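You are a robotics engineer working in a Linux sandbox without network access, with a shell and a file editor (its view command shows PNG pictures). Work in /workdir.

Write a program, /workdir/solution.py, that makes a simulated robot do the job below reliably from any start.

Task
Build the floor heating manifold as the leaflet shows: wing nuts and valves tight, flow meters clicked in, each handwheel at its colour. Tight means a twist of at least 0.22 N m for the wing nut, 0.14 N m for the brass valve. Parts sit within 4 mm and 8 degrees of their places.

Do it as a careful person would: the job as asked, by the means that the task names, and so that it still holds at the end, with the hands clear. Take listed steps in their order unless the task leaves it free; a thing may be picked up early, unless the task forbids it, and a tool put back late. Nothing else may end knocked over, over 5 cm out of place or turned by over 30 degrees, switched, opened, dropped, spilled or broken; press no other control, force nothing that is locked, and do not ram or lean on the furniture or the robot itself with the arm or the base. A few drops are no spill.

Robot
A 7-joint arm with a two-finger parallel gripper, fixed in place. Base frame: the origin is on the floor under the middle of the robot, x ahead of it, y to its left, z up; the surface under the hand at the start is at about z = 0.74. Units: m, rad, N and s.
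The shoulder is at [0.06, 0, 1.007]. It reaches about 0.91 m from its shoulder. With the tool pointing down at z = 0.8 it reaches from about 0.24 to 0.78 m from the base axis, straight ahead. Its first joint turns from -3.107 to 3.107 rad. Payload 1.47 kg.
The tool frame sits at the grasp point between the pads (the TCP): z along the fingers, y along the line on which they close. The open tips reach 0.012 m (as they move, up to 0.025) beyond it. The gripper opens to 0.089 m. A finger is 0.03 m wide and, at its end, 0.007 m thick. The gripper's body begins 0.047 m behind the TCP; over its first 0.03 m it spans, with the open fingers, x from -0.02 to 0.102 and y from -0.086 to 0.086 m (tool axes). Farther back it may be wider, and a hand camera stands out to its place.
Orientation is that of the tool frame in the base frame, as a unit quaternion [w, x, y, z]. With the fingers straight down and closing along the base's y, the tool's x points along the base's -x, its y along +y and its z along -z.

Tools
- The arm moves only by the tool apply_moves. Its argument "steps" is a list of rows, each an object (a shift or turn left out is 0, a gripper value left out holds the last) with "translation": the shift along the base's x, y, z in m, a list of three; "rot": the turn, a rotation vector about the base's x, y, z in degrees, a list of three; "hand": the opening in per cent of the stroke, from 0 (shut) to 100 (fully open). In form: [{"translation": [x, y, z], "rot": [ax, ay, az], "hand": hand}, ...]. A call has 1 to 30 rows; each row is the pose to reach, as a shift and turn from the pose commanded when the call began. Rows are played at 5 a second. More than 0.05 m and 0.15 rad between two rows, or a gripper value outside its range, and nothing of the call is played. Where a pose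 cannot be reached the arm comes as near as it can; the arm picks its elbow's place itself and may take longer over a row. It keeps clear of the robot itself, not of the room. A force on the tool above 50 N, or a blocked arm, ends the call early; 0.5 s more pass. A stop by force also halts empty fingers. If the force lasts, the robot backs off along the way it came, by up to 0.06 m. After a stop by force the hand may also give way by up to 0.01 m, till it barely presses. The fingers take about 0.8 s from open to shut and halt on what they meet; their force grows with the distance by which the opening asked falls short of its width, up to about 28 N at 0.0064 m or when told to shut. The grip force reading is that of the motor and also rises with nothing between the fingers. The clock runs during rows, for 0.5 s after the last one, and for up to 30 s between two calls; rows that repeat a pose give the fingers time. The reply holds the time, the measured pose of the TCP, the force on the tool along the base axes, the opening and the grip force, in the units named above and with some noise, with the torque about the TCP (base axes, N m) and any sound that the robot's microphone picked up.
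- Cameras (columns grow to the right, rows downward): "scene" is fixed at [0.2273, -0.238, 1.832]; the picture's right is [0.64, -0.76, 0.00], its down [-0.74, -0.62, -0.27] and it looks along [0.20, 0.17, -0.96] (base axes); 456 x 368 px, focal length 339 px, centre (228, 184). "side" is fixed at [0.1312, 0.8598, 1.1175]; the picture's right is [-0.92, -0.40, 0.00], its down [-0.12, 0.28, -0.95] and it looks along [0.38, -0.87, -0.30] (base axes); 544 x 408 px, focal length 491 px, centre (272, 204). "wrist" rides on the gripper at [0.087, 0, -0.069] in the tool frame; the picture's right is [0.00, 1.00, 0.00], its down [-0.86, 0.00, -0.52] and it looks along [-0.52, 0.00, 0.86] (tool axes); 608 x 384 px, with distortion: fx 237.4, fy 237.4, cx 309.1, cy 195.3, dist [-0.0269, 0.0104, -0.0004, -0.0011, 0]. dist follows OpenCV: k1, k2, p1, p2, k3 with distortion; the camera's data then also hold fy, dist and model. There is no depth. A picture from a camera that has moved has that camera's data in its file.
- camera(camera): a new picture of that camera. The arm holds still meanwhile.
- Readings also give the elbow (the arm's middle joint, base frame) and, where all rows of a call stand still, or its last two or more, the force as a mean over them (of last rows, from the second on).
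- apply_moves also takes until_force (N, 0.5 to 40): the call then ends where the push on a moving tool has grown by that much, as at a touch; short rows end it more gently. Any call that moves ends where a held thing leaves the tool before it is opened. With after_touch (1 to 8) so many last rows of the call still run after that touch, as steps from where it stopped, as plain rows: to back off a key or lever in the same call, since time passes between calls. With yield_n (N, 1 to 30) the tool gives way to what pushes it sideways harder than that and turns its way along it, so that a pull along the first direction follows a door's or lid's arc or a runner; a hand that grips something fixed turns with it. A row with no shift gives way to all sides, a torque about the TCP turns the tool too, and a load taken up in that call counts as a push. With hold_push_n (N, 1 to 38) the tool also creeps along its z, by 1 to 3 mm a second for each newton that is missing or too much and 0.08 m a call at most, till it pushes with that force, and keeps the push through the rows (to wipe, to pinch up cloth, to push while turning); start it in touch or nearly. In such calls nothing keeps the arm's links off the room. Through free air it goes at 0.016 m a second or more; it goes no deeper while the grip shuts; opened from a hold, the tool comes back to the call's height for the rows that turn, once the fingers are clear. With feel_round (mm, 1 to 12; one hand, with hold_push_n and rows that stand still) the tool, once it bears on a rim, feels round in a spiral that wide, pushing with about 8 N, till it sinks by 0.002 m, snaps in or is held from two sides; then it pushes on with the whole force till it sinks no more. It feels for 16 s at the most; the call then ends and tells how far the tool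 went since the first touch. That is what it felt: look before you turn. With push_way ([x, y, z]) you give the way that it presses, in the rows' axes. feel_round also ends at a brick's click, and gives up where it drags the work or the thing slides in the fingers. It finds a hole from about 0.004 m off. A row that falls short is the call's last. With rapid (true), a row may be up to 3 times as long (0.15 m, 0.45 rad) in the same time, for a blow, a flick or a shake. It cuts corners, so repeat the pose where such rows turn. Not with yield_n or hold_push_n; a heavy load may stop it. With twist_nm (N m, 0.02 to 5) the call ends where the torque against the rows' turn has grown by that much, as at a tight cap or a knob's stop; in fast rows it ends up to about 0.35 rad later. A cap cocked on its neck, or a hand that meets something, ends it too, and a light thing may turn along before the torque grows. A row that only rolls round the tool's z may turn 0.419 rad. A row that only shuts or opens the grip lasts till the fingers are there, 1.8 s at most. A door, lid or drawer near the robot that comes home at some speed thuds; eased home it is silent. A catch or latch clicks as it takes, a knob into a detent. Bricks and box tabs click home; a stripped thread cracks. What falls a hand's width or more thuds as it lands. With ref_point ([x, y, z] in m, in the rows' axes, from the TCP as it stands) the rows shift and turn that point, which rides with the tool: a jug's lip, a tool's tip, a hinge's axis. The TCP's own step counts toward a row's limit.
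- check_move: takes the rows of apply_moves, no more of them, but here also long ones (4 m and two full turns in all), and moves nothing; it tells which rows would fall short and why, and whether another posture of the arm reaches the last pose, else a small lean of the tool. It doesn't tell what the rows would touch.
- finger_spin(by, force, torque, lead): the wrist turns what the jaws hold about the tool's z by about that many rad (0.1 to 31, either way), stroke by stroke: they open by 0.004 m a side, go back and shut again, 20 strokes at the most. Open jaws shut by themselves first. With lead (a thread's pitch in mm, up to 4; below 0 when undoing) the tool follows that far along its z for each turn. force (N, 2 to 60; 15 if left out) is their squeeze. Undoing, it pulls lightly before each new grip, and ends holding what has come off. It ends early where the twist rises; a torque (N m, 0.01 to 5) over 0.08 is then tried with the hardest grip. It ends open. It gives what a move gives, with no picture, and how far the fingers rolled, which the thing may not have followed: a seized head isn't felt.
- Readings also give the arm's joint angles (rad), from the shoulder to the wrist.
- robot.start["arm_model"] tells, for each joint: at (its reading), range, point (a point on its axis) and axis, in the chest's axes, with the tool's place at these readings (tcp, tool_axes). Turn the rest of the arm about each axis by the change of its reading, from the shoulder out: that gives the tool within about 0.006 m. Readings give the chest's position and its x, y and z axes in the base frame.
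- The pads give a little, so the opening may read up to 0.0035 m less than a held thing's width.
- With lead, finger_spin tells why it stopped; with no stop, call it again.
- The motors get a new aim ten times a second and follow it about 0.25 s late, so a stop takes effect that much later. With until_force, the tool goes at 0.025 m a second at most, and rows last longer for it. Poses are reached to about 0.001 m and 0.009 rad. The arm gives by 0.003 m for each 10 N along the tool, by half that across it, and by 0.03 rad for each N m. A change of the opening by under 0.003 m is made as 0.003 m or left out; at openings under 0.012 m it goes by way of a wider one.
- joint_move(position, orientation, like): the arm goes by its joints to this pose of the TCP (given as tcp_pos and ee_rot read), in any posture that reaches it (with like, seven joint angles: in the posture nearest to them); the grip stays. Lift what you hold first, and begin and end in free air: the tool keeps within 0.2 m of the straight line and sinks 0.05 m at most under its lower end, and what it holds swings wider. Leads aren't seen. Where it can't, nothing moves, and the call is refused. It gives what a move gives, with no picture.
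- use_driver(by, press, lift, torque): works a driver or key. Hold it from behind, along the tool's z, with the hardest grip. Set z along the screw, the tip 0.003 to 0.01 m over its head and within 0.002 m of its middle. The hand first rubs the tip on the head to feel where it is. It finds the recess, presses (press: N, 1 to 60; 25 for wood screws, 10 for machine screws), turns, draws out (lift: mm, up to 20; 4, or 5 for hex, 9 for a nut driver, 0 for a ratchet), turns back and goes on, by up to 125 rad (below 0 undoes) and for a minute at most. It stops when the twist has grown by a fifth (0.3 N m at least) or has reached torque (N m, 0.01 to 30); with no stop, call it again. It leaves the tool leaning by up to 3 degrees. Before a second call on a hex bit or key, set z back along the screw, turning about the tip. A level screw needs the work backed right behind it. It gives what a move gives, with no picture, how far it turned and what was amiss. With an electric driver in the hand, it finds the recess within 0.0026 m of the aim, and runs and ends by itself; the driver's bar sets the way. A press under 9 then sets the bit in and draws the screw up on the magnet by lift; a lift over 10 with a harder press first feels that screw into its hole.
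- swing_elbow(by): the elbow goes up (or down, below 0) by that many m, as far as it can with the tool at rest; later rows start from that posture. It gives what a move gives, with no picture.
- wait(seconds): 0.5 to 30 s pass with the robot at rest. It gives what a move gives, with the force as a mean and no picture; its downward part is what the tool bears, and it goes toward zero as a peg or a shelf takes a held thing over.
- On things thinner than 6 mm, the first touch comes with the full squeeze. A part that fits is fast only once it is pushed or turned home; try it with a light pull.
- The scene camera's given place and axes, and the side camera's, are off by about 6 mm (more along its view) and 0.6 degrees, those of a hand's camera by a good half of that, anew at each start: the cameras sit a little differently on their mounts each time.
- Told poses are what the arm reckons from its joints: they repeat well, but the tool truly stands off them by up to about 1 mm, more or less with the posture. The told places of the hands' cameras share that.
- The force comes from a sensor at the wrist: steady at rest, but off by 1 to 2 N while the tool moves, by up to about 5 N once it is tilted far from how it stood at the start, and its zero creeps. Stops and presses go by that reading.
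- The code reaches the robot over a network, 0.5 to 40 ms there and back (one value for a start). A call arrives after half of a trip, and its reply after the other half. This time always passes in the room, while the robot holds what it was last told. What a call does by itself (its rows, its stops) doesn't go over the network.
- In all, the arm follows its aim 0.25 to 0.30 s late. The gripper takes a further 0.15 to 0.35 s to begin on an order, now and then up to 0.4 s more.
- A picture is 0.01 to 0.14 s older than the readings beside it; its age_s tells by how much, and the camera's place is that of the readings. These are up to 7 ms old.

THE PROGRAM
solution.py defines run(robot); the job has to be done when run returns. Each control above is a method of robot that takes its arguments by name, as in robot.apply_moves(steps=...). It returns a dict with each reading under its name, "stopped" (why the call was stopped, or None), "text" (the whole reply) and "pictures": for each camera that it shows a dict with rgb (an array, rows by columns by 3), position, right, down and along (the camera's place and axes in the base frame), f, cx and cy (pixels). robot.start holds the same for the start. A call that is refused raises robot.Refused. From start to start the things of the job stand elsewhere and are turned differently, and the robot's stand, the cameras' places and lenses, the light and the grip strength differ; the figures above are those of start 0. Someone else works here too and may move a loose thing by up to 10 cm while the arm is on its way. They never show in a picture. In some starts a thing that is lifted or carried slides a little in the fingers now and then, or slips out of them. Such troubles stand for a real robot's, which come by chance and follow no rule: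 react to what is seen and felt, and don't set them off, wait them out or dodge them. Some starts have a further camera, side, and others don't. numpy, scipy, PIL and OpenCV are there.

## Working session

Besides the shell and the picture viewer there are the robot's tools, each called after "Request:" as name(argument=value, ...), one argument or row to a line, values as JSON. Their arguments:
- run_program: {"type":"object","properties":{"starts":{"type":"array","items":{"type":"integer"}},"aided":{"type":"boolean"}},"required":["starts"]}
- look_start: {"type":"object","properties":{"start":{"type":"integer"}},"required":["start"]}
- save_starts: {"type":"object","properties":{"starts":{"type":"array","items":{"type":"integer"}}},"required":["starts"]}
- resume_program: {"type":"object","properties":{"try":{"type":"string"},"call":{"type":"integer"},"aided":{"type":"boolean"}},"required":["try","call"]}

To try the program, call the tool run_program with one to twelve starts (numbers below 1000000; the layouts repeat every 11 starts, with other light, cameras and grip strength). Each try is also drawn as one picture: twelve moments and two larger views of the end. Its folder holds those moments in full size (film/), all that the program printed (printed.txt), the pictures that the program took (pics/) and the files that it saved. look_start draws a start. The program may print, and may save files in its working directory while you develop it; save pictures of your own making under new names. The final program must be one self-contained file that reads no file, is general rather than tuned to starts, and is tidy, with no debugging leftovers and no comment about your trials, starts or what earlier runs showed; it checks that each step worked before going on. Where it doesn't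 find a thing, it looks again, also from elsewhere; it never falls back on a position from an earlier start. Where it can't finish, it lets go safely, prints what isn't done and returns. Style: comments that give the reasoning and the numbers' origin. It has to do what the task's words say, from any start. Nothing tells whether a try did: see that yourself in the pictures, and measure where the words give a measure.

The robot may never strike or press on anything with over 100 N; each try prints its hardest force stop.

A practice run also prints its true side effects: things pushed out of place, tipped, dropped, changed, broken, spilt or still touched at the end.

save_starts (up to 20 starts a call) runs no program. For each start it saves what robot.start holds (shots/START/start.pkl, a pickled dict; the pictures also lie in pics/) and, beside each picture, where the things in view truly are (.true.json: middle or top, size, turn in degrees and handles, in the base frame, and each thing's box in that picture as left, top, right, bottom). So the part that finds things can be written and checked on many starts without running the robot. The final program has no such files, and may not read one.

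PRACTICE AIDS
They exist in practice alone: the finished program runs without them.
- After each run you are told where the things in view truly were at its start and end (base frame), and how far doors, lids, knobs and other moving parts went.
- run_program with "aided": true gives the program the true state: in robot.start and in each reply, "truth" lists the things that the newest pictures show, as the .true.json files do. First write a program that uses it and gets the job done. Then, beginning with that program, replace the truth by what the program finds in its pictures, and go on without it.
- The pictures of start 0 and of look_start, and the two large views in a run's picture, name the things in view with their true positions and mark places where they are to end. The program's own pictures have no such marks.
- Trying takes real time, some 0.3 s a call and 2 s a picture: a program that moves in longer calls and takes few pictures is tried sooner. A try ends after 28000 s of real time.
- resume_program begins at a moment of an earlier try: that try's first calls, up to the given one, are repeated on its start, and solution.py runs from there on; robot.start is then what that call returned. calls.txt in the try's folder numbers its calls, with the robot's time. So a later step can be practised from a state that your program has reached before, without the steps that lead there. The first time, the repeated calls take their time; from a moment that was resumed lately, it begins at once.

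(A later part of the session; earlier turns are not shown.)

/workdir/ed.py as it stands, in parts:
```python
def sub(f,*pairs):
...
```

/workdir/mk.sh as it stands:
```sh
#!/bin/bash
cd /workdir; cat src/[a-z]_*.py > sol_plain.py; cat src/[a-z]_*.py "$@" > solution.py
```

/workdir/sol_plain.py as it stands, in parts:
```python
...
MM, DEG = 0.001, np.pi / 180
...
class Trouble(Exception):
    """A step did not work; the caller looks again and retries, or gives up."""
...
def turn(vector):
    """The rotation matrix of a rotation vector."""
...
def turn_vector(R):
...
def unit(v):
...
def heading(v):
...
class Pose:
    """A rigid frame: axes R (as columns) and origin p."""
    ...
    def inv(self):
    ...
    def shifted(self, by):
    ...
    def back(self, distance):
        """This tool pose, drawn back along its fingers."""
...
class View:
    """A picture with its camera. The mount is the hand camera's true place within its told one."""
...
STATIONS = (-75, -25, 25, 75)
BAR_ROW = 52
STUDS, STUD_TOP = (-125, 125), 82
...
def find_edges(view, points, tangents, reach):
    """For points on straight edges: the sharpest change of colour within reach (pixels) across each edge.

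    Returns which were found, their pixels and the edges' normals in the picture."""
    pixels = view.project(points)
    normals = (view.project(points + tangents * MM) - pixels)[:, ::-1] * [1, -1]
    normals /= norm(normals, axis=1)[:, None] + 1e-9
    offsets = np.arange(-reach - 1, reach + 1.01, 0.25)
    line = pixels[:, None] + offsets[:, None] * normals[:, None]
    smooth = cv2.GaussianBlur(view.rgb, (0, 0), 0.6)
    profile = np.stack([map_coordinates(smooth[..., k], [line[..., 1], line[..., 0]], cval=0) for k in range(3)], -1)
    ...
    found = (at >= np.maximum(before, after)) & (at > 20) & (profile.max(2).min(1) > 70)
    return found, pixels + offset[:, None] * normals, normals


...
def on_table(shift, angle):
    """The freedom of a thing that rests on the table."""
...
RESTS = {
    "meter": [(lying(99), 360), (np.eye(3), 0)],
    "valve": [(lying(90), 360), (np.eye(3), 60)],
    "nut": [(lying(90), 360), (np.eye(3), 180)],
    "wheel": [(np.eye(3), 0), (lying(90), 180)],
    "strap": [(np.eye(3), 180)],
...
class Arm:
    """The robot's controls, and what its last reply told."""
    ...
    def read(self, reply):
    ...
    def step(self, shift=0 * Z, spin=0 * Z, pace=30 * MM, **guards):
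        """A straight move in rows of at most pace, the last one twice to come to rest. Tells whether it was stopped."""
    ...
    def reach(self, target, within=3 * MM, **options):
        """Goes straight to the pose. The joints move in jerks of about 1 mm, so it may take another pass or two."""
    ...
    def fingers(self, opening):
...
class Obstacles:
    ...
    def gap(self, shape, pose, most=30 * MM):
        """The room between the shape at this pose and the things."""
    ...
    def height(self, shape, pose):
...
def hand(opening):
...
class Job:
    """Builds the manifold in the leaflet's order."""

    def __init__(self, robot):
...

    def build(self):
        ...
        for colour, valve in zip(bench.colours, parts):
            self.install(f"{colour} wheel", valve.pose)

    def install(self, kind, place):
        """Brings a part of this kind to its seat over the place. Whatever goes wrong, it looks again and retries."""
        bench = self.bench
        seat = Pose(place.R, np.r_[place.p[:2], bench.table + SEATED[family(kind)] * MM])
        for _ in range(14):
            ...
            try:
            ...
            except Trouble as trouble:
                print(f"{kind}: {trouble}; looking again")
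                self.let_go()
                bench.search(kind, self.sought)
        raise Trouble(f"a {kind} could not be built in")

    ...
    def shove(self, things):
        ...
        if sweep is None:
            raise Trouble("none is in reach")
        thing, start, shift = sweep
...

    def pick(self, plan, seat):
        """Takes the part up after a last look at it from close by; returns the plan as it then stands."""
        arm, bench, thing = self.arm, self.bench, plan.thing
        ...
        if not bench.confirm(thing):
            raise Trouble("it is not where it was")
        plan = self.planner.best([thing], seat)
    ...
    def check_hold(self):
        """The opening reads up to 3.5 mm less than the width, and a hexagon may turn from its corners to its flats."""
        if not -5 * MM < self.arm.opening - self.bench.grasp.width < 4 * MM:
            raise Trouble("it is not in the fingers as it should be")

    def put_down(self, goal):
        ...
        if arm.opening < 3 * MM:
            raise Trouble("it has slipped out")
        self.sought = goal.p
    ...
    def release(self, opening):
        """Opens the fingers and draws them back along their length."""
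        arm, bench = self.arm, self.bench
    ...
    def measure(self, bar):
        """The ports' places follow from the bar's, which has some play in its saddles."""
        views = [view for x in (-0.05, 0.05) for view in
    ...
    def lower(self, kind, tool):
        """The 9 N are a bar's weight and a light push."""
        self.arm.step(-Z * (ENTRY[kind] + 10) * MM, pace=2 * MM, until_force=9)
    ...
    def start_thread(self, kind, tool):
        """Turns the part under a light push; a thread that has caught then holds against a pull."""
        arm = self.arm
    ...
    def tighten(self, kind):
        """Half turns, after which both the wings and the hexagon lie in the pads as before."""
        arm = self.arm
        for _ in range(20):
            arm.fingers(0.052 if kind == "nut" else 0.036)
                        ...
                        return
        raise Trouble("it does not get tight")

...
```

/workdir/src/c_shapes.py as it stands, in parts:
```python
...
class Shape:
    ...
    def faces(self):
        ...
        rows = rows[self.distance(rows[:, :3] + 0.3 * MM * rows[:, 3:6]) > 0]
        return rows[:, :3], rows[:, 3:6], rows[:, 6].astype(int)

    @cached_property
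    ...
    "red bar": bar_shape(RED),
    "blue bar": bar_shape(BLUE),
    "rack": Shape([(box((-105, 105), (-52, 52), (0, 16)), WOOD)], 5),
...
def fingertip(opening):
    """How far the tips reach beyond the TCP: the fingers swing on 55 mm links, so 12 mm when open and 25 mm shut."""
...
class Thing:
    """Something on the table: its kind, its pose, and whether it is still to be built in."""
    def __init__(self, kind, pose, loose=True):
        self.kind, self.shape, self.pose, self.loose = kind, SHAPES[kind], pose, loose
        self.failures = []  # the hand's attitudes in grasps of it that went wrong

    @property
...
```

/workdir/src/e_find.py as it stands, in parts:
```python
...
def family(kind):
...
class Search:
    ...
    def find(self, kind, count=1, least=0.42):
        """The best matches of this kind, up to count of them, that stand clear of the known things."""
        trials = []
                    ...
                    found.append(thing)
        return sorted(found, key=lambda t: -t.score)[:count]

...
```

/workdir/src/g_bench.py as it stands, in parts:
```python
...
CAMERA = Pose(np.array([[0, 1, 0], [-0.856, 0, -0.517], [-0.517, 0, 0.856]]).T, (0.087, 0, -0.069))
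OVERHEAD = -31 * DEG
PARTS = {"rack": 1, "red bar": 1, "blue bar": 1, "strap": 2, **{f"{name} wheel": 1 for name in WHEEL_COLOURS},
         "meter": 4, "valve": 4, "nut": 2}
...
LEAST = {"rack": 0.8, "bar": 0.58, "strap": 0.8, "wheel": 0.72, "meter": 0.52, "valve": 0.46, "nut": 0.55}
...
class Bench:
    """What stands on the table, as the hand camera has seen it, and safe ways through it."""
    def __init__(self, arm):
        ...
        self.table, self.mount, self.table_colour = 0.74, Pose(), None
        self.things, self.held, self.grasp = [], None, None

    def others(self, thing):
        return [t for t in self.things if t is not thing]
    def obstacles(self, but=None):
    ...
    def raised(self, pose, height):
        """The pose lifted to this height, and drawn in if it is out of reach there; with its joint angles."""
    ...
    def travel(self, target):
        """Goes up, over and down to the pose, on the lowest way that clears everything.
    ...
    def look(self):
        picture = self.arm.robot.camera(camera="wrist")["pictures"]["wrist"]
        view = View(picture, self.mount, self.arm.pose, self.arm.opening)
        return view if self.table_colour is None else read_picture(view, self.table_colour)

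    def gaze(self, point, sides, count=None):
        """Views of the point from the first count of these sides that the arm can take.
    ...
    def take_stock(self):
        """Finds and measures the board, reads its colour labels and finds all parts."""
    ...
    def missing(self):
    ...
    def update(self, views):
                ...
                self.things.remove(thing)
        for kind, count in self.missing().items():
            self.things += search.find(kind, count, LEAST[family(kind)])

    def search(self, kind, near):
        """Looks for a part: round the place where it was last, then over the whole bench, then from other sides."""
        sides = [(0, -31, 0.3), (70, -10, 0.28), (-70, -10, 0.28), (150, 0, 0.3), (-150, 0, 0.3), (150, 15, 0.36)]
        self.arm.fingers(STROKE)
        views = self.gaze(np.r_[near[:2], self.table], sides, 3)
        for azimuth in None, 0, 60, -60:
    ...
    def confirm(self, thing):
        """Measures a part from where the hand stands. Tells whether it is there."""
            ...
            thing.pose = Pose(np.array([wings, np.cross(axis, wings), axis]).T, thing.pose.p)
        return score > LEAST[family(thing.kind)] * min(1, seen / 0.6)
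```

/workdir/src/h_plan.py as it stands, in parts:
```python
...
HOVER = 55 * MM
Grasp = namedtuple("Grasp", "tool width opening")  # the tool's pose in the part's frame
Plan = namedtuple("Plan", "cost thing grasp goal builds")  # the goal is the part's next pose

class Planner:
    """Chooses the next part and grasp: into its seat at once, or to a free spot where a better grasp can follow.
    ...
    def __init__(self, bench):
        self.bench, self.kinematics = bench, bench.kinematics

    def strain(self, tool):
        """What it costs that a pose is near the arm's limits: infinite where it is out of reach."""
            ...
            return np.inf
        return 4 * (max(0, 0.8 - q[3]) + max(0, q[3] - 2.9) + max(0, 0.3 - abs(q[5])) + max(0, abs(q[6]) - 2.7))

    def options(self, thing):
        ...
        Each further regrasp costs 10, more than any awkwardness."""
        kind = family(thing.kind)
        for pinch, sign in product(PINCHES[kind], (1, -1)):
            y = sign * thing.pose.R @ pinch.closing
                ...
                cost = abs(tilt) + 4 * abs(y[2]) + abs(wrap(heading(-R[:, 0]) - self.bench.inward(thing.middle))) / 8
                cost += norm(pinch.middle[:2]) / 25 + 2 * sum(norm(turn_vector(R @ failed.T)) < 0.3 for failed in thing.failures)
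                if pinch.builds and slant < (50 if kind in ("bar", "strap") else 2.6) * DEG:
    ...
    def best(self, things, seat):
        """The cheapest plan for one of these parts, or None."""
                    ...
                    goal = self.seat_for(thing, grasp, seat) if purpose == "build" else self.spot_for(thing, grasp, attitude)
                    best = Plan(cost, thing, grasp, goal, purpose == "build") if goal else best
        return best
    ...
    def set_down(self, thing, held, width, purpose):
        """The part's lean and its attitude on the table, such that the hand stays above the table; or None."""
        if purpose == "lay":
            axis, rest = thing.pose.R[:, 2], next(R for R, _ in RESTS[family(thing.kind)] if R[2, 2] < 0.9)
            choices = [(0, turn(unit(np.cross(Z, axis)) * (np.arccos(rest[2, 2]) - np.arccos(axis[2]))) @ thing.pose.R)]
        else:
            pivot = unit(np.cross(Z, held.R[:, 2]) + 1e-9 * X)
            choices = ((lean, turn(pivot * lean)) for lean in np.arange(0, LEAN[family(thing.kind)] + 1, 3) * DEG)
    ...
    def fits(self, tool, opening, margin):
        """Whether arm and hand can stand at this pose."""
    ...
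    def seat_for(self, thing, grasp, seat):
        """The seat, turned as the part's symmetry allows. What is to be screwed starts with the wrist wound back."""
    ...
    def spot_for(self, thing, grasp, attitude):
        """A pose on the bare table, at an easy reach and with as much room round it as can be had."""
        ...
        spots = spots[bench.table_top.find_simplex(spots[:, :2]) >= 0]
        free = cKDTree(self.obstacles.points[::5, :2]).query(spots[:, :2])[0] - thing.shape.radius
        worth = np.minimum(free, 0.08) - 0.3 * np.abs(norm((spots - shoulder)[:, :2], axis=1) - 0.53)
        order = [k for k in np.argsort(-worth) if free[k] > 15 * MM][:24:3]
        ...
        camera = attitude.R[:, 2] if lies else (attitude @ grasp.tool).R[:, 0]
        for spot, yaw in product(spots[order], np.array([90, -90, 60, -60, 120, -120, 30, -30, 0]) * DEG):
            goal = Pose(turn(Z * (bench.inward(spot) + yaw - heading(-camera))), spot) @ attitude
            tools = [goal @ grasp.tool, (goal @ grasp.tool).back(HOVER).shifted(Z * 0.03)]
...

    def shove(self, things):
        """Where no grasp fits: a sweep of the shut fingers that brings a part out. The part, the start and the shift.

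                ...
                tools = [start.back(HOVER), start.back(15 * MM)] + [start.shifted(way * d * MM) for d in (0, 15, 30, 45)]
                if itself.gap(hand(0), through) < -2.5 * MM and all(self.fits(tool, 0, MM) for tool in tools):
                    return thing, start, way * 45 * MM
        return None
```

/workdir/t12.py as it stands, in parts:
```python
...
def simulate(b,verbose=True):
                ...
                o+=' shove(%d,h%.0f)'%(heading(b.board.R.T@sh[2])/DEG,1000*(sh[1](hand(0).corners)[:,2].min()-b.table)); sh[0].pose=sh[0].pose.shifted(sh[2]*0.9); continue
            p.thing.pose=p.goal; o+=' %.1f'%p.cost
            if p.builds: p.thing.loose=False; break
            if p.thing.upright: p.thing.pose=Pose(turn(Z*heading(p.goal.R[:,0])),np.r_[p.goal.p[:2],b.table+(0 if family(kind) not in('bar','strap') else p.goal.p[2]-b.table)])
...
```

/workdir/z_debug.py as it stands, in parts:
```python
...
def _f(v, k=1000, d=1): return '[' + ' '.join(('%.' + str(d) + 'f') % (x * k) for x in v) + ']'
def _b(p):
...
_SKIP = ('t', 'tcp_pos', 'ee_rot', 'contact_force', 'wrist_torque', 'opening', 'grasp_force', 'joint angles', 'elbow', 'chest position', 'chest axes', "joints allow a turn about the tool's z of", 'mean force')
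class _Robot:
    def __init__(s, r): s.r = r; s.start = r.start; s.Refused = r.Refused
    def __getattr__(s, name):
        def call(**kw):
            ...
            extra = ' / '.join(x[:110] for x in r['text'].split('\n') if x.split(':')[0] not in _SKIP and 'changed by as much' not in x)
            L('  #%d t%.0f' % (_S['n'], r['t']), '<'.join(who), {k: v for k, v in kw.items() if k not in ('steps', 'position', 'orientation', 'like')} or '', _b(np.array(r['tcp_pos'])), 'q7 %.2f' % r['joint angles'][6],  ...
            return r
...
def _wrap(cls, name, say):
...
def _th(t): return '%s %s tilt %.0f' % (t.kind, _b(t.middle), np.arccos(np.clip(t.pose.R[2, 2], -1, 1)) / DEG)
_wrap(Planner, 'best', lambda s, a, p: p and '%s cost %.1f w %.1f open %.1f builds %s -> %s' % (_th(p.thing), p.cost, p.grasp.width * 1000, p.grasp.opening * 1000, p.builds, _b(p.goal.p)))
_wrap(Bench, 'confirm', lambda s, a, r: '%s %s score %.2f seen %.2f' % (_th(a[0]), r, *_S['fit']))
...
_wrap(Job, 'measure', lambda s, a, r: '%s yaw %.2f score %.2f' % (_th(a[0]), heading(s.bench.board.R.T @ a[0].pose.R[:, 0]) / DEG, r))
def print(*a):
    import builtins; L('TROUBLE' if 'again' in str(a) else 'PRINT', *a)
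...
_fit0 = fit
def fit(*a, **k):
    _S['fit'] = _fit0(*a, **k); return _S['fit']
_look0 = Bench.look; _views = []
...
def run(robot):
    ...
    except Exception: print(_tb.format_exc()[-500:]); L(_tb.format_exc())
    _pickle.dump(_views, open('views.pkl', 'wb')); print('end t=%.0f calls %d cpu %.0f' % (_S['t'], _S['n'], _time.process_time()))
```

```bash
cd /workdir && cat ed.py && cat > /tmp/e1.py <<'EOF'
from ed import sub
sub('g_bench.py',
'OVERHEAD = -31 * DEG\n', '',
'''        self.things, self.held, self.grasp = [], None, None
''','''        self.things, self.held, self.grasp = [], None, None
        self.failures = []  # where a part was and how the hand stood in each try that went wrong
''',
'''        view = View(picture, self.mount, self.arm.pose, self.arm.opening)
''','''        view = View(picture, self.mount, self.arm.pose, self.arm.opening)
        if self.held:
            self.held.pose = self.arm.pose @ self.grasp.tool.inv()
''',
'''        for kind, count in self.missing().items():
            self.things += search.find(kind, count, LEAST[family(kind)])
''','''        for kind, count in self.missing().items():
            found = search.find(kind, count, LEAST[family(kind)])
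            self.things += sorted(found, key=lambda t: 0.05 * len(self.failed(t)) - t.score)[:count]

    def failed(self, thing):
        """The hand's attitudes in the tries that went wrong at this thing's place."""
        return [R for place, R in self.failures if norm(place - thing.middle) < 15 * MM]
''',
'''        return score > LEAST[family(thing.kind)] * min(1, seen / 0.6)
''','''        # The fingers shade the part, so it scores less than in the open; bare table scores about 0.
        return score > 0.7 * LEAST[family(thing.kind)] * min(1, seen / 0.6)

    def load_has_slid(self, view):
        """Whether the held part has clearly slid or turned between the pads; the grasp is then set right.

        A part that has not moved is matched to 2 mm across the line of sight and to 5 degrees, and gains little."""
        held, axis = self.held, self.arm.pose.R[:, 1]
        seen, ray = Thing(held.kind, held.pose), unit(held.middle - view.camera.p)
        freedom = np.array([np.r_[0, 0, 0, np.cross(axis, ray) * 2 * MM], np.r_[0, 0, 0, ray * MM],
                            np.r_[axis * min(0.08, 5 * MM / held.shape.radius), 0, 0, 0]])
        before, _, after = (fit(seen, [view], [], size * freedom, tries=90)[0] for size in (0, 1.5, 0.4))
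        slide, tilt = norm(np.cross(seen.middle - held.middle, ray)), norm(turn_vector(seen.pose.R @ held.pose.R.T))
        if after < before + 0.14 or (slide < 2 * MM and tilt < 5 * DEG):
            return False
        held.pose, self.grasp = seen.pose, self.grasp._replace(tool=seen.pose.inv() @ self.arm.pose)
        return True

    def drift(self, thing, view):
        """How far a fixed thing seems to have moved, which is what the arm's reckoning is off in this posture."""
        seen = Thing(thing.kind, thing.pose)
        for size in 1, 0.4:
            score, share = fit(seen, [view], self.others(thing), size * on_table(1.2 * MM, 0), tries=90)
        return (seen.pose.p - thing.pose.p) * (score > 0.6 and share > 0.4)
''')
sub('e_find.py',
'"""The best matches of this kind, up to count of them, that stand clear of the known things."""','"""The good matches of this kind that stand clear of the known things; count is how many are expected."""',
'return sorted(found, key=lambda t: -t.score)[:count]','return found')
sub('c_shapes.py',"        self.failures = []  # the hand's attitudes in grasps of it that went wrong\n",'')
sub('h_plan.py',
'''Plan = namedtuple("Plan", "cost thing grasp goal builds")  # the goal is the part's next pose''',
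'''Plan = namedtuple("Plan", "cost thing grasp purpose")  # the purpose is to build, to stand or to lay the part''',
'''        self.bench, self.kinematics = bench, bench.kinematics
''','''        self.bench, self.kinematics = bench, bench.kinematics
        self.obstacles = None  # the surroundings of the part in question
''',
'''        return 4 * (max(0, 0.8 - q[3]) + max(0, q[3] - 2.9) + max(0, 0.3 - abs(q[5])) + max(0, abs(q[6]) - 2.7))
''','''        # Elbow stretched or folded, forearm twisted, wrist straight or bent back, hand wound up.
        return 4 * np.maximum(0, [0.8 - q[3], q[3] - 2.9, abs(q[4]) - 1.8, 0.3 - q[5], abs(q[6]) - 2.7]).sum()
''',
'''        kind = family(thing.kind)
        for pinch, sign in''','''        kind, failed = family(thing.kind), self.bench.failed(thing)
        for pinch, sign in''',
"2 * sum(norm(turn_vector(R @ failed.T)) < 0.3 for failed in thing.failures)","2 * sum(norm(turn_vector(R @ F.T)) < 0.3 for F in failed)",
'''best = Plan(cost, thing, grasp, goal, purpose == "build") if goal else best''','''best = Plan(cost, thing, grasp, purpose) if goal else best''',
'''        for spot, yaw in product(spots[order], np.array([90, -90, 60, -60, 120, -120, 30, -30, 0]) * DEG):
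''','''        yaws = np.array([90, -90, 60, -60, 120, -120, 30, -30, 0]) * DEG
        for spot, yaw in chain(product(spots[order], yaws[:6]), product(spots[order], yaws[6:])):
''',
'''        free = cKDTree(self.obstacles.points[::5, :2]).query(spots[:, :2])[0] - thing.shape.radius
''','''        taken = np.vstack([self.obstacles.points[::5]] + [place for place, _ in bench.failures])
        free = cKDTree(taken[:, :2]).query(spots[:, :2])[0] - thing.shape.radius
''',
'''    def shove(self, things):''','''    def resting_place(self, purposes):
        """Where and how the held part can be put down, by the first of these purposes that its grasp allows."""
        bench, thing = self.bench, self.bench.held
        self.obstacles = bench.obstacles()
        attitudes = [self.set_down(thing, bench.grasp.tool, bench.grasp.width, purpose)[1] for purpose in purposes]
        as_it_is = Pose(thing.pose.R, -Z * (thing.shape.corners @ thing.pose.R[2]).min())
        for attitude in filter(None, attitudes + [as_it_is]):
            goal = self.spot_for(thing, bench.grasp, attitude)
            if goal:
                return goal
        return None

    def shove(self, things):''',
'''                if itself.gap(hand(0), through) < -2.5 * MM and all(self.fits(tool, 0, MM) for tool in tools):
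''','''                if (itself.gap(hand(0), through) < -2.5 * MM and all(self.fits(tool, 0, 1.5 * MM) for tool in tools)
                        and all(norm(turn_vector(R @ F.T)) > 0.3 for F in self.bench.failed(thing))):
''')
EOF
PYTHONPATH=. python3 /tmp/e1.py
cat > src/i_job.py <<'EOF'


# ---------------------------------------------------------------- the job

# Heights in mm: of each part's origin over the table once it is built in, and how far above that it first touches.
SEATED = {"bar": 51, "strap": 68, "nut": 74, "meter": 70.5, "valve": 70, "wheel": 96}
ENTRY = {"bar": 12, "strap": 14, "nut": 8, "meter": 6.5, "valve": 7, "wheel": 12}
PITCH = {"nut": 1.25, "valve": 1.5}
TIGHT = {"nut": 0.22, "valve": 0.14}
# Where a part is tried next if it does not go in: rings 1.3 mm apart, about the play of the ports and holes.
OFFSETS = [0 * Z] + [turn(Z * (a + 15 * r) * DEG) @ X * 1.3 * r * MM for r in (1, 2) for a in range(0, 360, 60)]


class Job:
    """Builds the manifold in the leaflet's order."""

    def __init__(self, robot):
        self.arm = Arm(robot)
        self.bench = Bench(self.arm)
        self.planner = Planner(self.bench)

    def build(self):
        bench = self.bench
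        bench.take_stock()
        red, blue = [self.install(kind, bench.board @ Pose(p=Y * y * MM))
                     for kind, y in (("red bar", BAR_ROW), ("blue bar", -BAR_ROW))]
        for kind, x in product(("strap", "nut"), STUDS):
            self.install(kind, bench.board @ Pose(p=X * x * MM))
        for kind, bar in ("meter", red), ("valve", blue):
            self.measure(bar)
            parts = [self.install(kind, bar.pose @ Pose(p=X * x * MM), bar) for x in STATIONS]
        for colour, valve in zip(bench.colours, parts):
            self.install(f"{colour} wheel", valve.pose, valve)

    def install(self, kind, place, base=None):
        """Brings a part of this kind to its seat over the place. Whatever goes wrong, it looks again and retries.

        The base is the part that it goes into or onto."""
        bench, in_doubt = self.bench, False
        seat = Pose(place.R, np.r_[place.p[:2], bench.table + SEATED[family(kind)] * MM])
        for _ in range(16):
            try:
                if in_doubt:
                    self.let_go()
                    bench.search(kind, self.arm.pose.p)
                    in_doubt = False
                things = [t for t in bench.things if t.kind == kind and t.loose]
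                plan = self.planner.best(things, seat)
                if plan is None:
                    self.shove(things)
                    continue
                plan = self.pick(plan, seat)
                if plan.purpose == "build" and self.fasten(seat, base):
                    return plan.thing
                if bench.held:
                    self.put_down(["lay"] if plan.purpose == "lay" else ["stand", "lay"])
            except Trouble as trouble:
                print(f"{kind}: {trouble}; looking again")
                in_doubt = True
        raise Trouble(f"a {kind} could not be built in")

    # ------------------------------------------------------------ fetching

    def shove(self, things):
        arm, bench, sweep = self.arm, self.bench, self.planner.shove(things)
        if sweep is None:
            raise Trouble("none is in reach")
        thing, start, shift = sweep
        bench.failures.append((thing.middle, start.R))
        arm.fingers(0)
        bench.travel(start.back(HOVER))
        arm.reach(start, 0.7 * MM, pace=5 * MM, until_force=6)
        arm.step(shift, pace=5 * MM, until_force=15)
        arm.step(-0.1 * shift)
        arm.reach(arm.pose.back(HOVER))
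        bench.things.remove(thing)
        bench.search(thing.kind, thing.middle + shift)

    def pick(self, plan, seat):
        """Takes the part up after a last look at it from close by; returns the plan as it then stands."""
        arm, bench, thing = self.arm, self.bench, plan.thing
        tool = thing.pose @ plan.grasp.tool
        bench.failures.append((thing.middle, tool.R))  # struck out again once the part is in the air
        arm.fingers(plan.grasp.opening)
        bench.travel(tool.back(HOVER))
        if not bench.confirm(thing):
            bench.things.remove(thing)
            raise Trouble("it is not where it was")
        failure = bench.failures.pop()
        plan = self.planner.best([thing], seat)
        bench.failures.append((thing.middle, thing.pose.R @ plan.grasp.tool.R) if plan else failure)
        if plan is None:
            raise Trouble("no grasp fits")
        tool, grasp = thing.pose @ plan.grasp.tool, plan.grasp
        if abs(arm.opening - grasp.opening) > 2 * MM:
            arm.fingers(grasp.opening)
        if norm(turn_vector(tool.R @ arm.pose.R.T)) > 0.3:
            bench.travel(tool.back(HOVER))
        arm.reach(tool.back(30 * MM), 1.2 * MM)
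        arm.reach(tool, 0.8 * MM, pace=5 * MM, until_force=6)
        arm.fingers(0)
        # The pads centre the part between them; what the hand is off in the other two directions stays.
        off = tool.inv()(arm.pose.p) * [1, 0, 1]
        bench.held, bench.grasp = thing, grasp._replace(tool=grasp.tool @ Pose(p=off))
        if not self.holds() or arm.step(Z * 25 * MM, pace=8 * MM) or not self.holds():
            arm.step(-Z * (arm.pose.p[2] - tool.p[2]), until_force=3)
            self.release(grasp.opening)
            raise Trouble("it is not in the fingers as it should be")
        bench.failures.pop()
        return plan

    def holds(self):
        """The opening reads up to 3.5 mm less than the width, and a hexagon may turn from its corners to its flats."""
        return -5 * MM < self.arm.opening - self.bench.grasp.width < 4 * MM

    def check_load(self):
        """A picture with the held part in it, and whether that has slid."""
        if self.arm.opening < 2 * MM:
            raise Trouble("it has slipped out")
        view = self.bench.look()
        return view, self.bench.load_has_slid(view)

    def put_down(self, purposes):
        """Sets the held part on the table; it is lowered till it touches."""
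        arm, bench, thing = self.arm, self.bench, self.bench.held
        self.check_load()
        for _ in range(3):
            goal = self.planner.resting_place(purposes)
            if goal is None:
                raise Trouble("there is no room to put it down")
            bench.travel((goal @ bench.grasp.tool).shifted(Z * 20 * MM))
            if not self.check_load()[1]:
                break
        arm.step(-Z * 32 * MM, pace=2 * MM, until_force=3)
        if (arm.pose @ bench.grasp.tool.inv()).p[2] > goal.p[2] + 10 * MM:
            bench.failures.append((goal.p, arm.pose.R))
            raise Trouble("the spot is not free")
        self.release(bench.grasp.opening)
        # It settles on its foot, or on its side.
        R = turn(Z * heading(goal.R[:, 0])) if thing.upright else goal.R
        thing.pose = Pose(R, np.r_[thing.pose.p[:2], bench.table - (thing.shape.corners @ R[2]).min()])

    def release(self, opening):
        """Opens the fingers and draws them back along their length."""
        arm, bench = self.arm, self.bench
        bench.held.pose, bench.held = arm.pose @ bench.grasp.tool.inv(), None
        arm.fingers(opening)
        arm.reach(arm.pose.back(45 * MM).shifted(Z * 5 * MM), pace=12 * MM)

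    def let_go(self):
        """Frees the hand after something went wrong; what it still holds is put down, or left where it sticks."""
        arm, bench = self.arm, self.bench
        if bench.held and arm.opening < 2 * MM:
            bench.things.remove(bench.held)
            bench.held = None
        if not bench.held:
            arm.step(-arm.pose.R[:, 2] * 30 * MM, pace=10 * MM)
        elif arm.step(Z * 25 * MM, pace=3 * MM, until_force=10):
            self.release(bench.grasp.opening)
        else:
            self.put_down(["stand", "lay"])

    # ------------------------------------------------------------ fastening

    def measure(self, bar):
        """The ports' places follow from the bar's, which has some play in its saddles."""
        views = [view for x in (-0.05, 0.05) for view in
                 self.bench.gaze(bar.pose((x, 0, 0)), [(0, -25, 0.2), (70 * np.sign(x), -10, 0.2)])]
        for size in 1, 0.3:
            score, _ = fit(bar, views, self.bench.others(bar), size * on_table(2 * MM, 0.01))
        return score

    def fasten(self, seat, base):
        """Builds the held part in. Tells whether it did; if not, the part has to be taken anew."""
        arm, bench, thing = self.arm, self.bench, self.bench.held
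        kind, self.planner.obstacles = family(thing.kind), bench.obstacles()
        self.check_load()
        goal = self.planner.seat_for(thing, bench.grasp, seat)
        if goal is None:
            return False
        tool = goal @ bench.grasp.tool
        bench.travel(tool.shifted(Z * (ENTRY[kind] + 20) * MM))
        engage = {"bar": self.lower, "strap": self.lower, "meter": self.click, "wheel": self.push}.get(kind, self.start_thread)
        for offset in OFFSETS:
            arm.reach(tool.shifted(offset + Z * (ENTRY[kind] + 6) * MM), 0.6 * MM)
            view, slid = self.check_load()
            if slid and kind != "bar":
                break
            if base and not offset.any():
                tool = tool.shifted(bench.drift(base, view))
                arm.reach(tool.shifted(Z * (ENTRY[kind] + 4) * MM), 0.6 * MM)
            if engage(kind, tool):
                return self.finish(thing, kind, goal)
            arm.step(Z * (tool.p[2] + (ENTRY[kind] + 6) * MM - arm.pose.p[2]), pace=3 * MM)
        arm.step(Z * 20 * MM, pace=5 * MM)
        return False

    def finish(self, thing, kind, goal):
        """Makes the engaged part fast, lets go of it and checks it."""
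        arm, bench = self.arm, self.bench
        if kind in PITCH:
            self.tighten(kind)
        self.release(bench.grasp.width + 12 * MM)
        thing.pose = Pose(turn(Z * heading(thing.pose.R[:, 0])), np.r_[thing.pose.p[:2], goal.p[2]])
        if kind in ("bar", "strap"):
            if not bench.confirm(thing):
                raise Trouble("it is not to be seen in its place")
            if norm(thing.pose.p - goal.p) > 3 * MM or norm(turn_vector(thing.pose.R @ goal.R.T)) > 5 * DEG:
                return False
        else:
            bench.look()
        if kind == "wheel":
            self.press_home(thing)
        thing.loose = False
        return True

    def lower(self, kind, tool):
        """The 9 N are a bar's weight and a light push."""
        self.arm.step(-Z * (ENTRY[kind] + 14) * MM, pace=2 * MM, until_force=9)
        return self.arm.pose.p[2] < tool.p[2] + 3 * MM

    def press(self):
        """Push fits take up to 35 N. At 7 mm a second the stop comes some 4 N late, still short of the robot's 50.

        The arm gives way by 0.55 mm for each newton, hence the long stroke."""
        self.arm.step(-Z * 16 * MM, pace=MM, until_force=2)
        self.arm.step(-Z * 40 * MM, pace=1.4 * MM, until_force=36)

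    def click(self, kind, tool):
        self.press()
        return "snap" in self.arm.text

    def push(self, kind, tool):
        self.press()
        return self.arm.pose.p[2] < tool.p[2] + 3 * MM

    def press_home(self, wheel):
        """A wheel can slip in the pads before it is home, so the shut fingertips press on it and feel its height."""
        arm = self.arm
        arm.fingers(0)
        top = Pose(arm.pose.R, wheel.pose(Z * 22 * MM)).back(fingertip(0))
        arm.reach(top.back(14 * MM), MM)
        self.press()
        off = arm.pose.p[2] - top.p[2]
        arm.reach(top.back(30 * MM))
        if abs(off) > 2 * MM:
            raise Trouble("it does not sit on its valve")

    def start_thread(self, kind, tool):
        """Turns the part under a light push; a thread that has caught then holds against a pull."""
        arm = self.arm
        arm.step(-Z * 14 * MM, pace=MM, until_force=2)
        arm.step(spin=-Z * (2.6 - arm.joints[6]), hold_push_n=4)
        arm.step(Z * 4.5 * MM, pace=1.5 * MM)
        if arm.force[2] < -2.5:
            arm.step(-Z * 2.7 * MM)
            return True
        arm.step(Z * 4 * MM)
        arm.step(spin=Z * (arm.joints[6] + 2.1))
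        return False

    def tighten(self, kind):
        """Half turns, after which both the wings and the hexagon lie in the pads as before.

        Once the twist rises, it goes on in small steps to twice what is asked, as the reading includes some friction."""
        arm = self.arm
        for _ in range(20):
            arm.fingers(0.052 if kind == "nut" else 0.036)
            arm.step(spin=Z * np.pi)
            arm.fingers(0)
            if arm.step(-Z * PITCH[kind] * MM / 2, -Z * np.pi, twist_nm=TIGHT[kind]):
                for _ in range(16):
                    if arm.joints[6] > 2.9:
                        break
                    arm.step(spin=-Z * 3 * DEG)
                    if arm.torque[2] > 2 * TIGHT[kind]:
                        return
        raise Trouble("it does not get tight")

    # ------------------------------------------------------------ ending

    def stand_clear(self):
        """Puts down what the hand may still hold, and lifts the hand well away from everything."""
        arm, bench = self.arm, self.bench
        try:
            if bench.held:
                self.let_go()
            arm.reach(bench.raised(arm.pose, 0.25)[0] or arm.pose)
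        except Trouble as trouble:
            print(f"The hand is not clear: {trouble}.")

    def undone(self):
        done = [thing.kind for thing in self.bench.things if not thing.loose]
        return [f"{count - done.count(kind)} x {kind}" for kind, count in PARTS.items()
                if kind != "rack" and done.count(kind) < count]


def run(robot):
    job = Job(robot)
    try:
        job.build()
    except (Trouble, robot.Refused) as trouble:
        print(f"Giving up: {trouble}.")
    job.stand_clear()
    print(f"Not built in: {', '.join(job.undone())}." if job.undone() else "The manifold is complete.")
EOF
python3 - <<'EOF'
import re
s=open('z_debug.py').read()
s=s.replace("builds %s -> %s' % (_th(p.thing), p.cost, p.grasp.width * 1000, p.grasp.opening * 1000, p.builds, _b(p.goal.p)))","%s' % (_th(p.thing), p.cost, p.grasp.width * 1000, p.grasp.opening * 1000, p.purpose))")
s=s.replace("def print(*a):","""_wrap(Bench, 'drift', lambda s, a, r: '%s score %.2f seen %.2f' % (_f(s.board.R.T @ r), *_S['fit']))
_wrap(Bench, 'load_has_slid', lambda s, a, r: '%s %s' % (r, ' '.join('%.2f' % x for x in _S['fits'][-3:])))
_wrap(Planner, 'resting_place', lambda s, a, r: r and '%s tilt %.0f' % (_b(r.p), np.arccos(np.clip(r.R[2, 2], -1, 1)) / DEG))
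def print(*a):""")
s=s.replace("_S['fit'] = _fit0(*a, **k); return","_S['fit'] = _fit0(*a, **k); _S.setdefault('fits', []).append(_S['fit'][0]); return")
s=s.replace("'q7 %.2f' % r['joint angles'][6]","'q7 %.2f' % r['joint angles'][6] if not r['stopped'] or 'until_force' in kw or 'twist_nm' in kw else _f(r['joint angles'], 1)")
s=s.replace("                return r\n            _S['t']","                if r.get('truth'): _T.append((_S['pic'], r['truth']))\n                return r\n            _S['t']")
s=s.replace("class _Robot:","_T = []\nclass _Robot:")
s=s.replace("_pickle.dump(_views, open('views.pkl', 'wb'));","_pickle.dump(_views, open('views.pkl', 'wb')); _pickle.dump(_T, open('truth.pkl', 'wb'));")
open('z_debug.py','w').write(s)
s=open('t12.py').read()
s=s.replace("p.thing.pose=p.goal; o+=' %.1f'%p.cost\n            if p.builds:","pl.obstacles=b.obstacles(p.thing); b.held,b.grasp=p.thing,p.grasp; goal=pl.seat_for(p.thing,p.grasp,seat) if p.purpose=='build' else pl.resting_place(['lay'] if p.purpose=='lay' else ['stand','lay']); b.held=None\n            p.thing.pose=goal; o+=' %.1f'%p.cost\n            if p.purpose=='build':").replace('p.goal','goal')
open('t12.py','w').write(s)
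EOF
./mk.sh z_debug.py; export OMP_NUM_THREADS=1 OPENBLAS_NUM_THREADS=1; python3 t12.py | cut -c1-330
```

```text
def sub(f,*pairs):
    p='/workdir/src/'+f if not f.startswith('/') else f; s=open(p).read()
    for a,b in zip(pairs[::2],pairs[1::2]):
        assert s.count(a)==1,(f,a,s.count(a)); s=s.replace(a,b)
    open(p,'w').write(s)
0 11s red b: 0.1; blue : 0.1; strap: 0.0; strap: 0.5; nut: 13.0 0.1; nut: 24.2 13.1 0.1; meter: 0.0; meter: 11.9 0.0; meter: 12.8 0.0; meter: 22.7 11.8 0.0; valve: 0.5; valve: 0.5; valve: 20.1 12.2 0.0; valve: 22.2 12.2 0.0; yello: 0.0; green: 0.0; orang: 0.0; purpl: 0.0
1 27s red b: 0.5; blue : 0.1; strap: 0.2; strap: 0.2; nut: 13.0 0.1; nut: 13.2 0.1; meter: 0.0; meter: 11.8 0.0; meter: 20.0 11.8 0.0; meter: 22.1 11.8 0.0; valve: 0.5; valve: 0.5; valve: 12.9 0.0; valve: shove(-59,h13) 20.5 12.2 0.0; yello: 0.0; green: 11.1 0.0; orang: 0.0; purpl: 0.0
2 20s red b: 0.4; blue : 0.1; strap: 0.1; strap: 0.2; nut: 13.1 0.1; nut: 13.5 0.1; meter: 11.0 0.0; meter: 11.8 0.0; meter: 17.6 0.0; meter: 22.1 11.8 0.0; valve: 0.5; valve: 13.2 0.0; valve: 21.9 12.2 0.0; valve: shove(45,h13) 14.9 0.0; yello: 0.0; green: 0.1; orang: 0.0; purpl: 0.0
3 26s red b: 0.1; blue : 0.1; strap: 0.1; strap: 0.2; nut: 13.0 0.1; nut: 13.1 0.1; meter: 0.0; meter: 22.1 11.8 0.0; meter: shove(-119,h13) 22.4 11.8 0.0; meter: shove(-104,h2) 23.5 11.7 0.0; valve: 0.5; valve: 0.5; valve: 0.5; valve: 20.3 12.2 0.0; yello: 0.0; green: 0.0; orang: 0.0; purpl: 0.0
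7 15s red b: 0.1; blue : 0.1; strap: 3.6; strap: FAIL; nut: 13.2 0.1; nut: 13.5 0.1; meter: 11.7 0.0; meter: 12.0 0.0; meter: 12.1 0.0; meter: 20.1 11.8 0.0; valve: 0.5; valve: 0.5; valve: 20.5 12.1 0.0; valve: 21.7 12.1 0.0; yello: 0.0; green: 0.2; orang: 0.0; purpl: 0.0
8 7s red b: 0.2; blue : 0.0; strap: 0.2; strap: 0.2; nut: 12.9 0.1; nut: 19.2 0.1; meter: 0.0; meter: 11.7 0.0; meter: 11.8 0.0; meter: 11.9 0.0; valve: 0.5; valve: 12.8 0.0; valve: 13.8 0.0; valve: 15.0 0.0; yello: 0.0; green: 0.0; orang: 0.0; purpl: 0.0
4 49s red b: 0.1; blue : 0.1; strap: 0.1; strap: 0.2; nut: 13.0 0.1; nut: 13.2 0.1; meter: 0.0; meter: 0.0; meter: 11.9 0.0; meter: 12.3 0.0; valve: 21.1 12.1 0.0; valve: 23.4 12.2 0.0; valve: shove(-74,h17) 12.2 0.0; valve: shove(-104,h17) 12.2 0.0; yello: 0.3; green: 11.1 0.0; orang: 0.0; purpl: 0.0
9 8s red b: 0.6; blue : 0.1; strap: 0.1; strap: 0.2; nut: 13.3 0.2; nut: 13.1 0.2; meter: 0.0; meter: 11.9 0.0; meter: 14.3 0.0; meter: 20.2 13.0 0.0; valve: 0.5; valve: 12.2 0.1; valve: 12.6 0.1; valve: 13.4 0.1; yello: 0.0; green: 0.2; orang: 0.0; purpl: 0.0
10 23s red b: 0.3; blue : 0.1; strap: 0.1; strap: 0.2; nut: 13.2 0.1; nut: 13.4 0.1; meter: 11.8 0.0; meter: 15.7 0.0; meter: 20.2 11.8 0.0; meter: 20.4 11.8 0.0; valve: 0.5; valve: 0.5; valve: 0.5; valve: 14.2 0.0; yello: 0.0; green: 11.1 0.0; orang: 0.0; purpl: 0.0/workdir/sol_plain.py:34: RuntimeWarning: invalid value encountered in divide
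  return v / norm(v)
/workdir/sol_plain.py:34: RuntimeWarning: invalid value encountered in divide
  return v / norm(v)
```

```bash
cd /workdir && cat > /tmp/e1.py <<'EOF'
from ed import sub
sub('h_plan.py',
'''        if purpose == "lay":
            axis, rest = thing.pose.R[:, 2], next(R for R, _ in RESTS[family(thing.kind)] if R[2, 2] < 0.9)
            choices = [(0, turn(unit(np.cross(Z, axis)) * (np.arccos(rest[2, 2]) - np.arccos(axis[2]))) @ thing.pose.R)]
''','''        if purpose == "lay":
            axis = thing.pose.R[:, 2]
            choices = [(0, turn(unit(np.cross(Z, axis)) * (np.arccos(rest[2, 2]) - np.arccos(axis[2]))) @ thing.pose.R)
                       for rest, _ in RESTS[family(thing.kind)] if rest[2, 2] < 0.9 and not thing.upright]
''')
EOF
PYTHONPATH=. python3 /tmp/e1.py; ./mk.sh z_debug.py; export OMP_NUM_THREADS=1 OPENBLAS_NUM_THREADS=1; python3 t12.py 5 6 2>&1 | cut -c1-330
```

```text
6 17s red b: 0.1; blue : 0.1; strap: 0.6; strap: 12.3 0.2; nut: 12.9 0.1; nut: 13.1 0.1; meter: 0.0; meter: 11.9 0.0; meter: 11.9 0.0; meter: 21.3 11.8 0.0; valve: 0.5; valve: 15.2 0.0; valve: 27.2 12.1 0.0; valve: 14.4 0.0; yello: 0.0; green: 0.1; orang: 0.0; purpl: 0.0
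5 24s red b: 0.6; blue : 0.1; strap: 0.2; strap: 11.1 0.2; nut: 13.0 0.2; nut: 15.3 0.2; meter: 2.2; meter: 10.9 0.0; meter: 21.4 11.8 0.0; meter: shove(120,h17) 12.0 0.0; valve: 0.5; valve: 12.3 0.1; valve: 12.9 0.1; valve: 20.9 12.2 0.1; yello: 0.0; green: 0.0; orang: 0.0; purpl: 0.0
```

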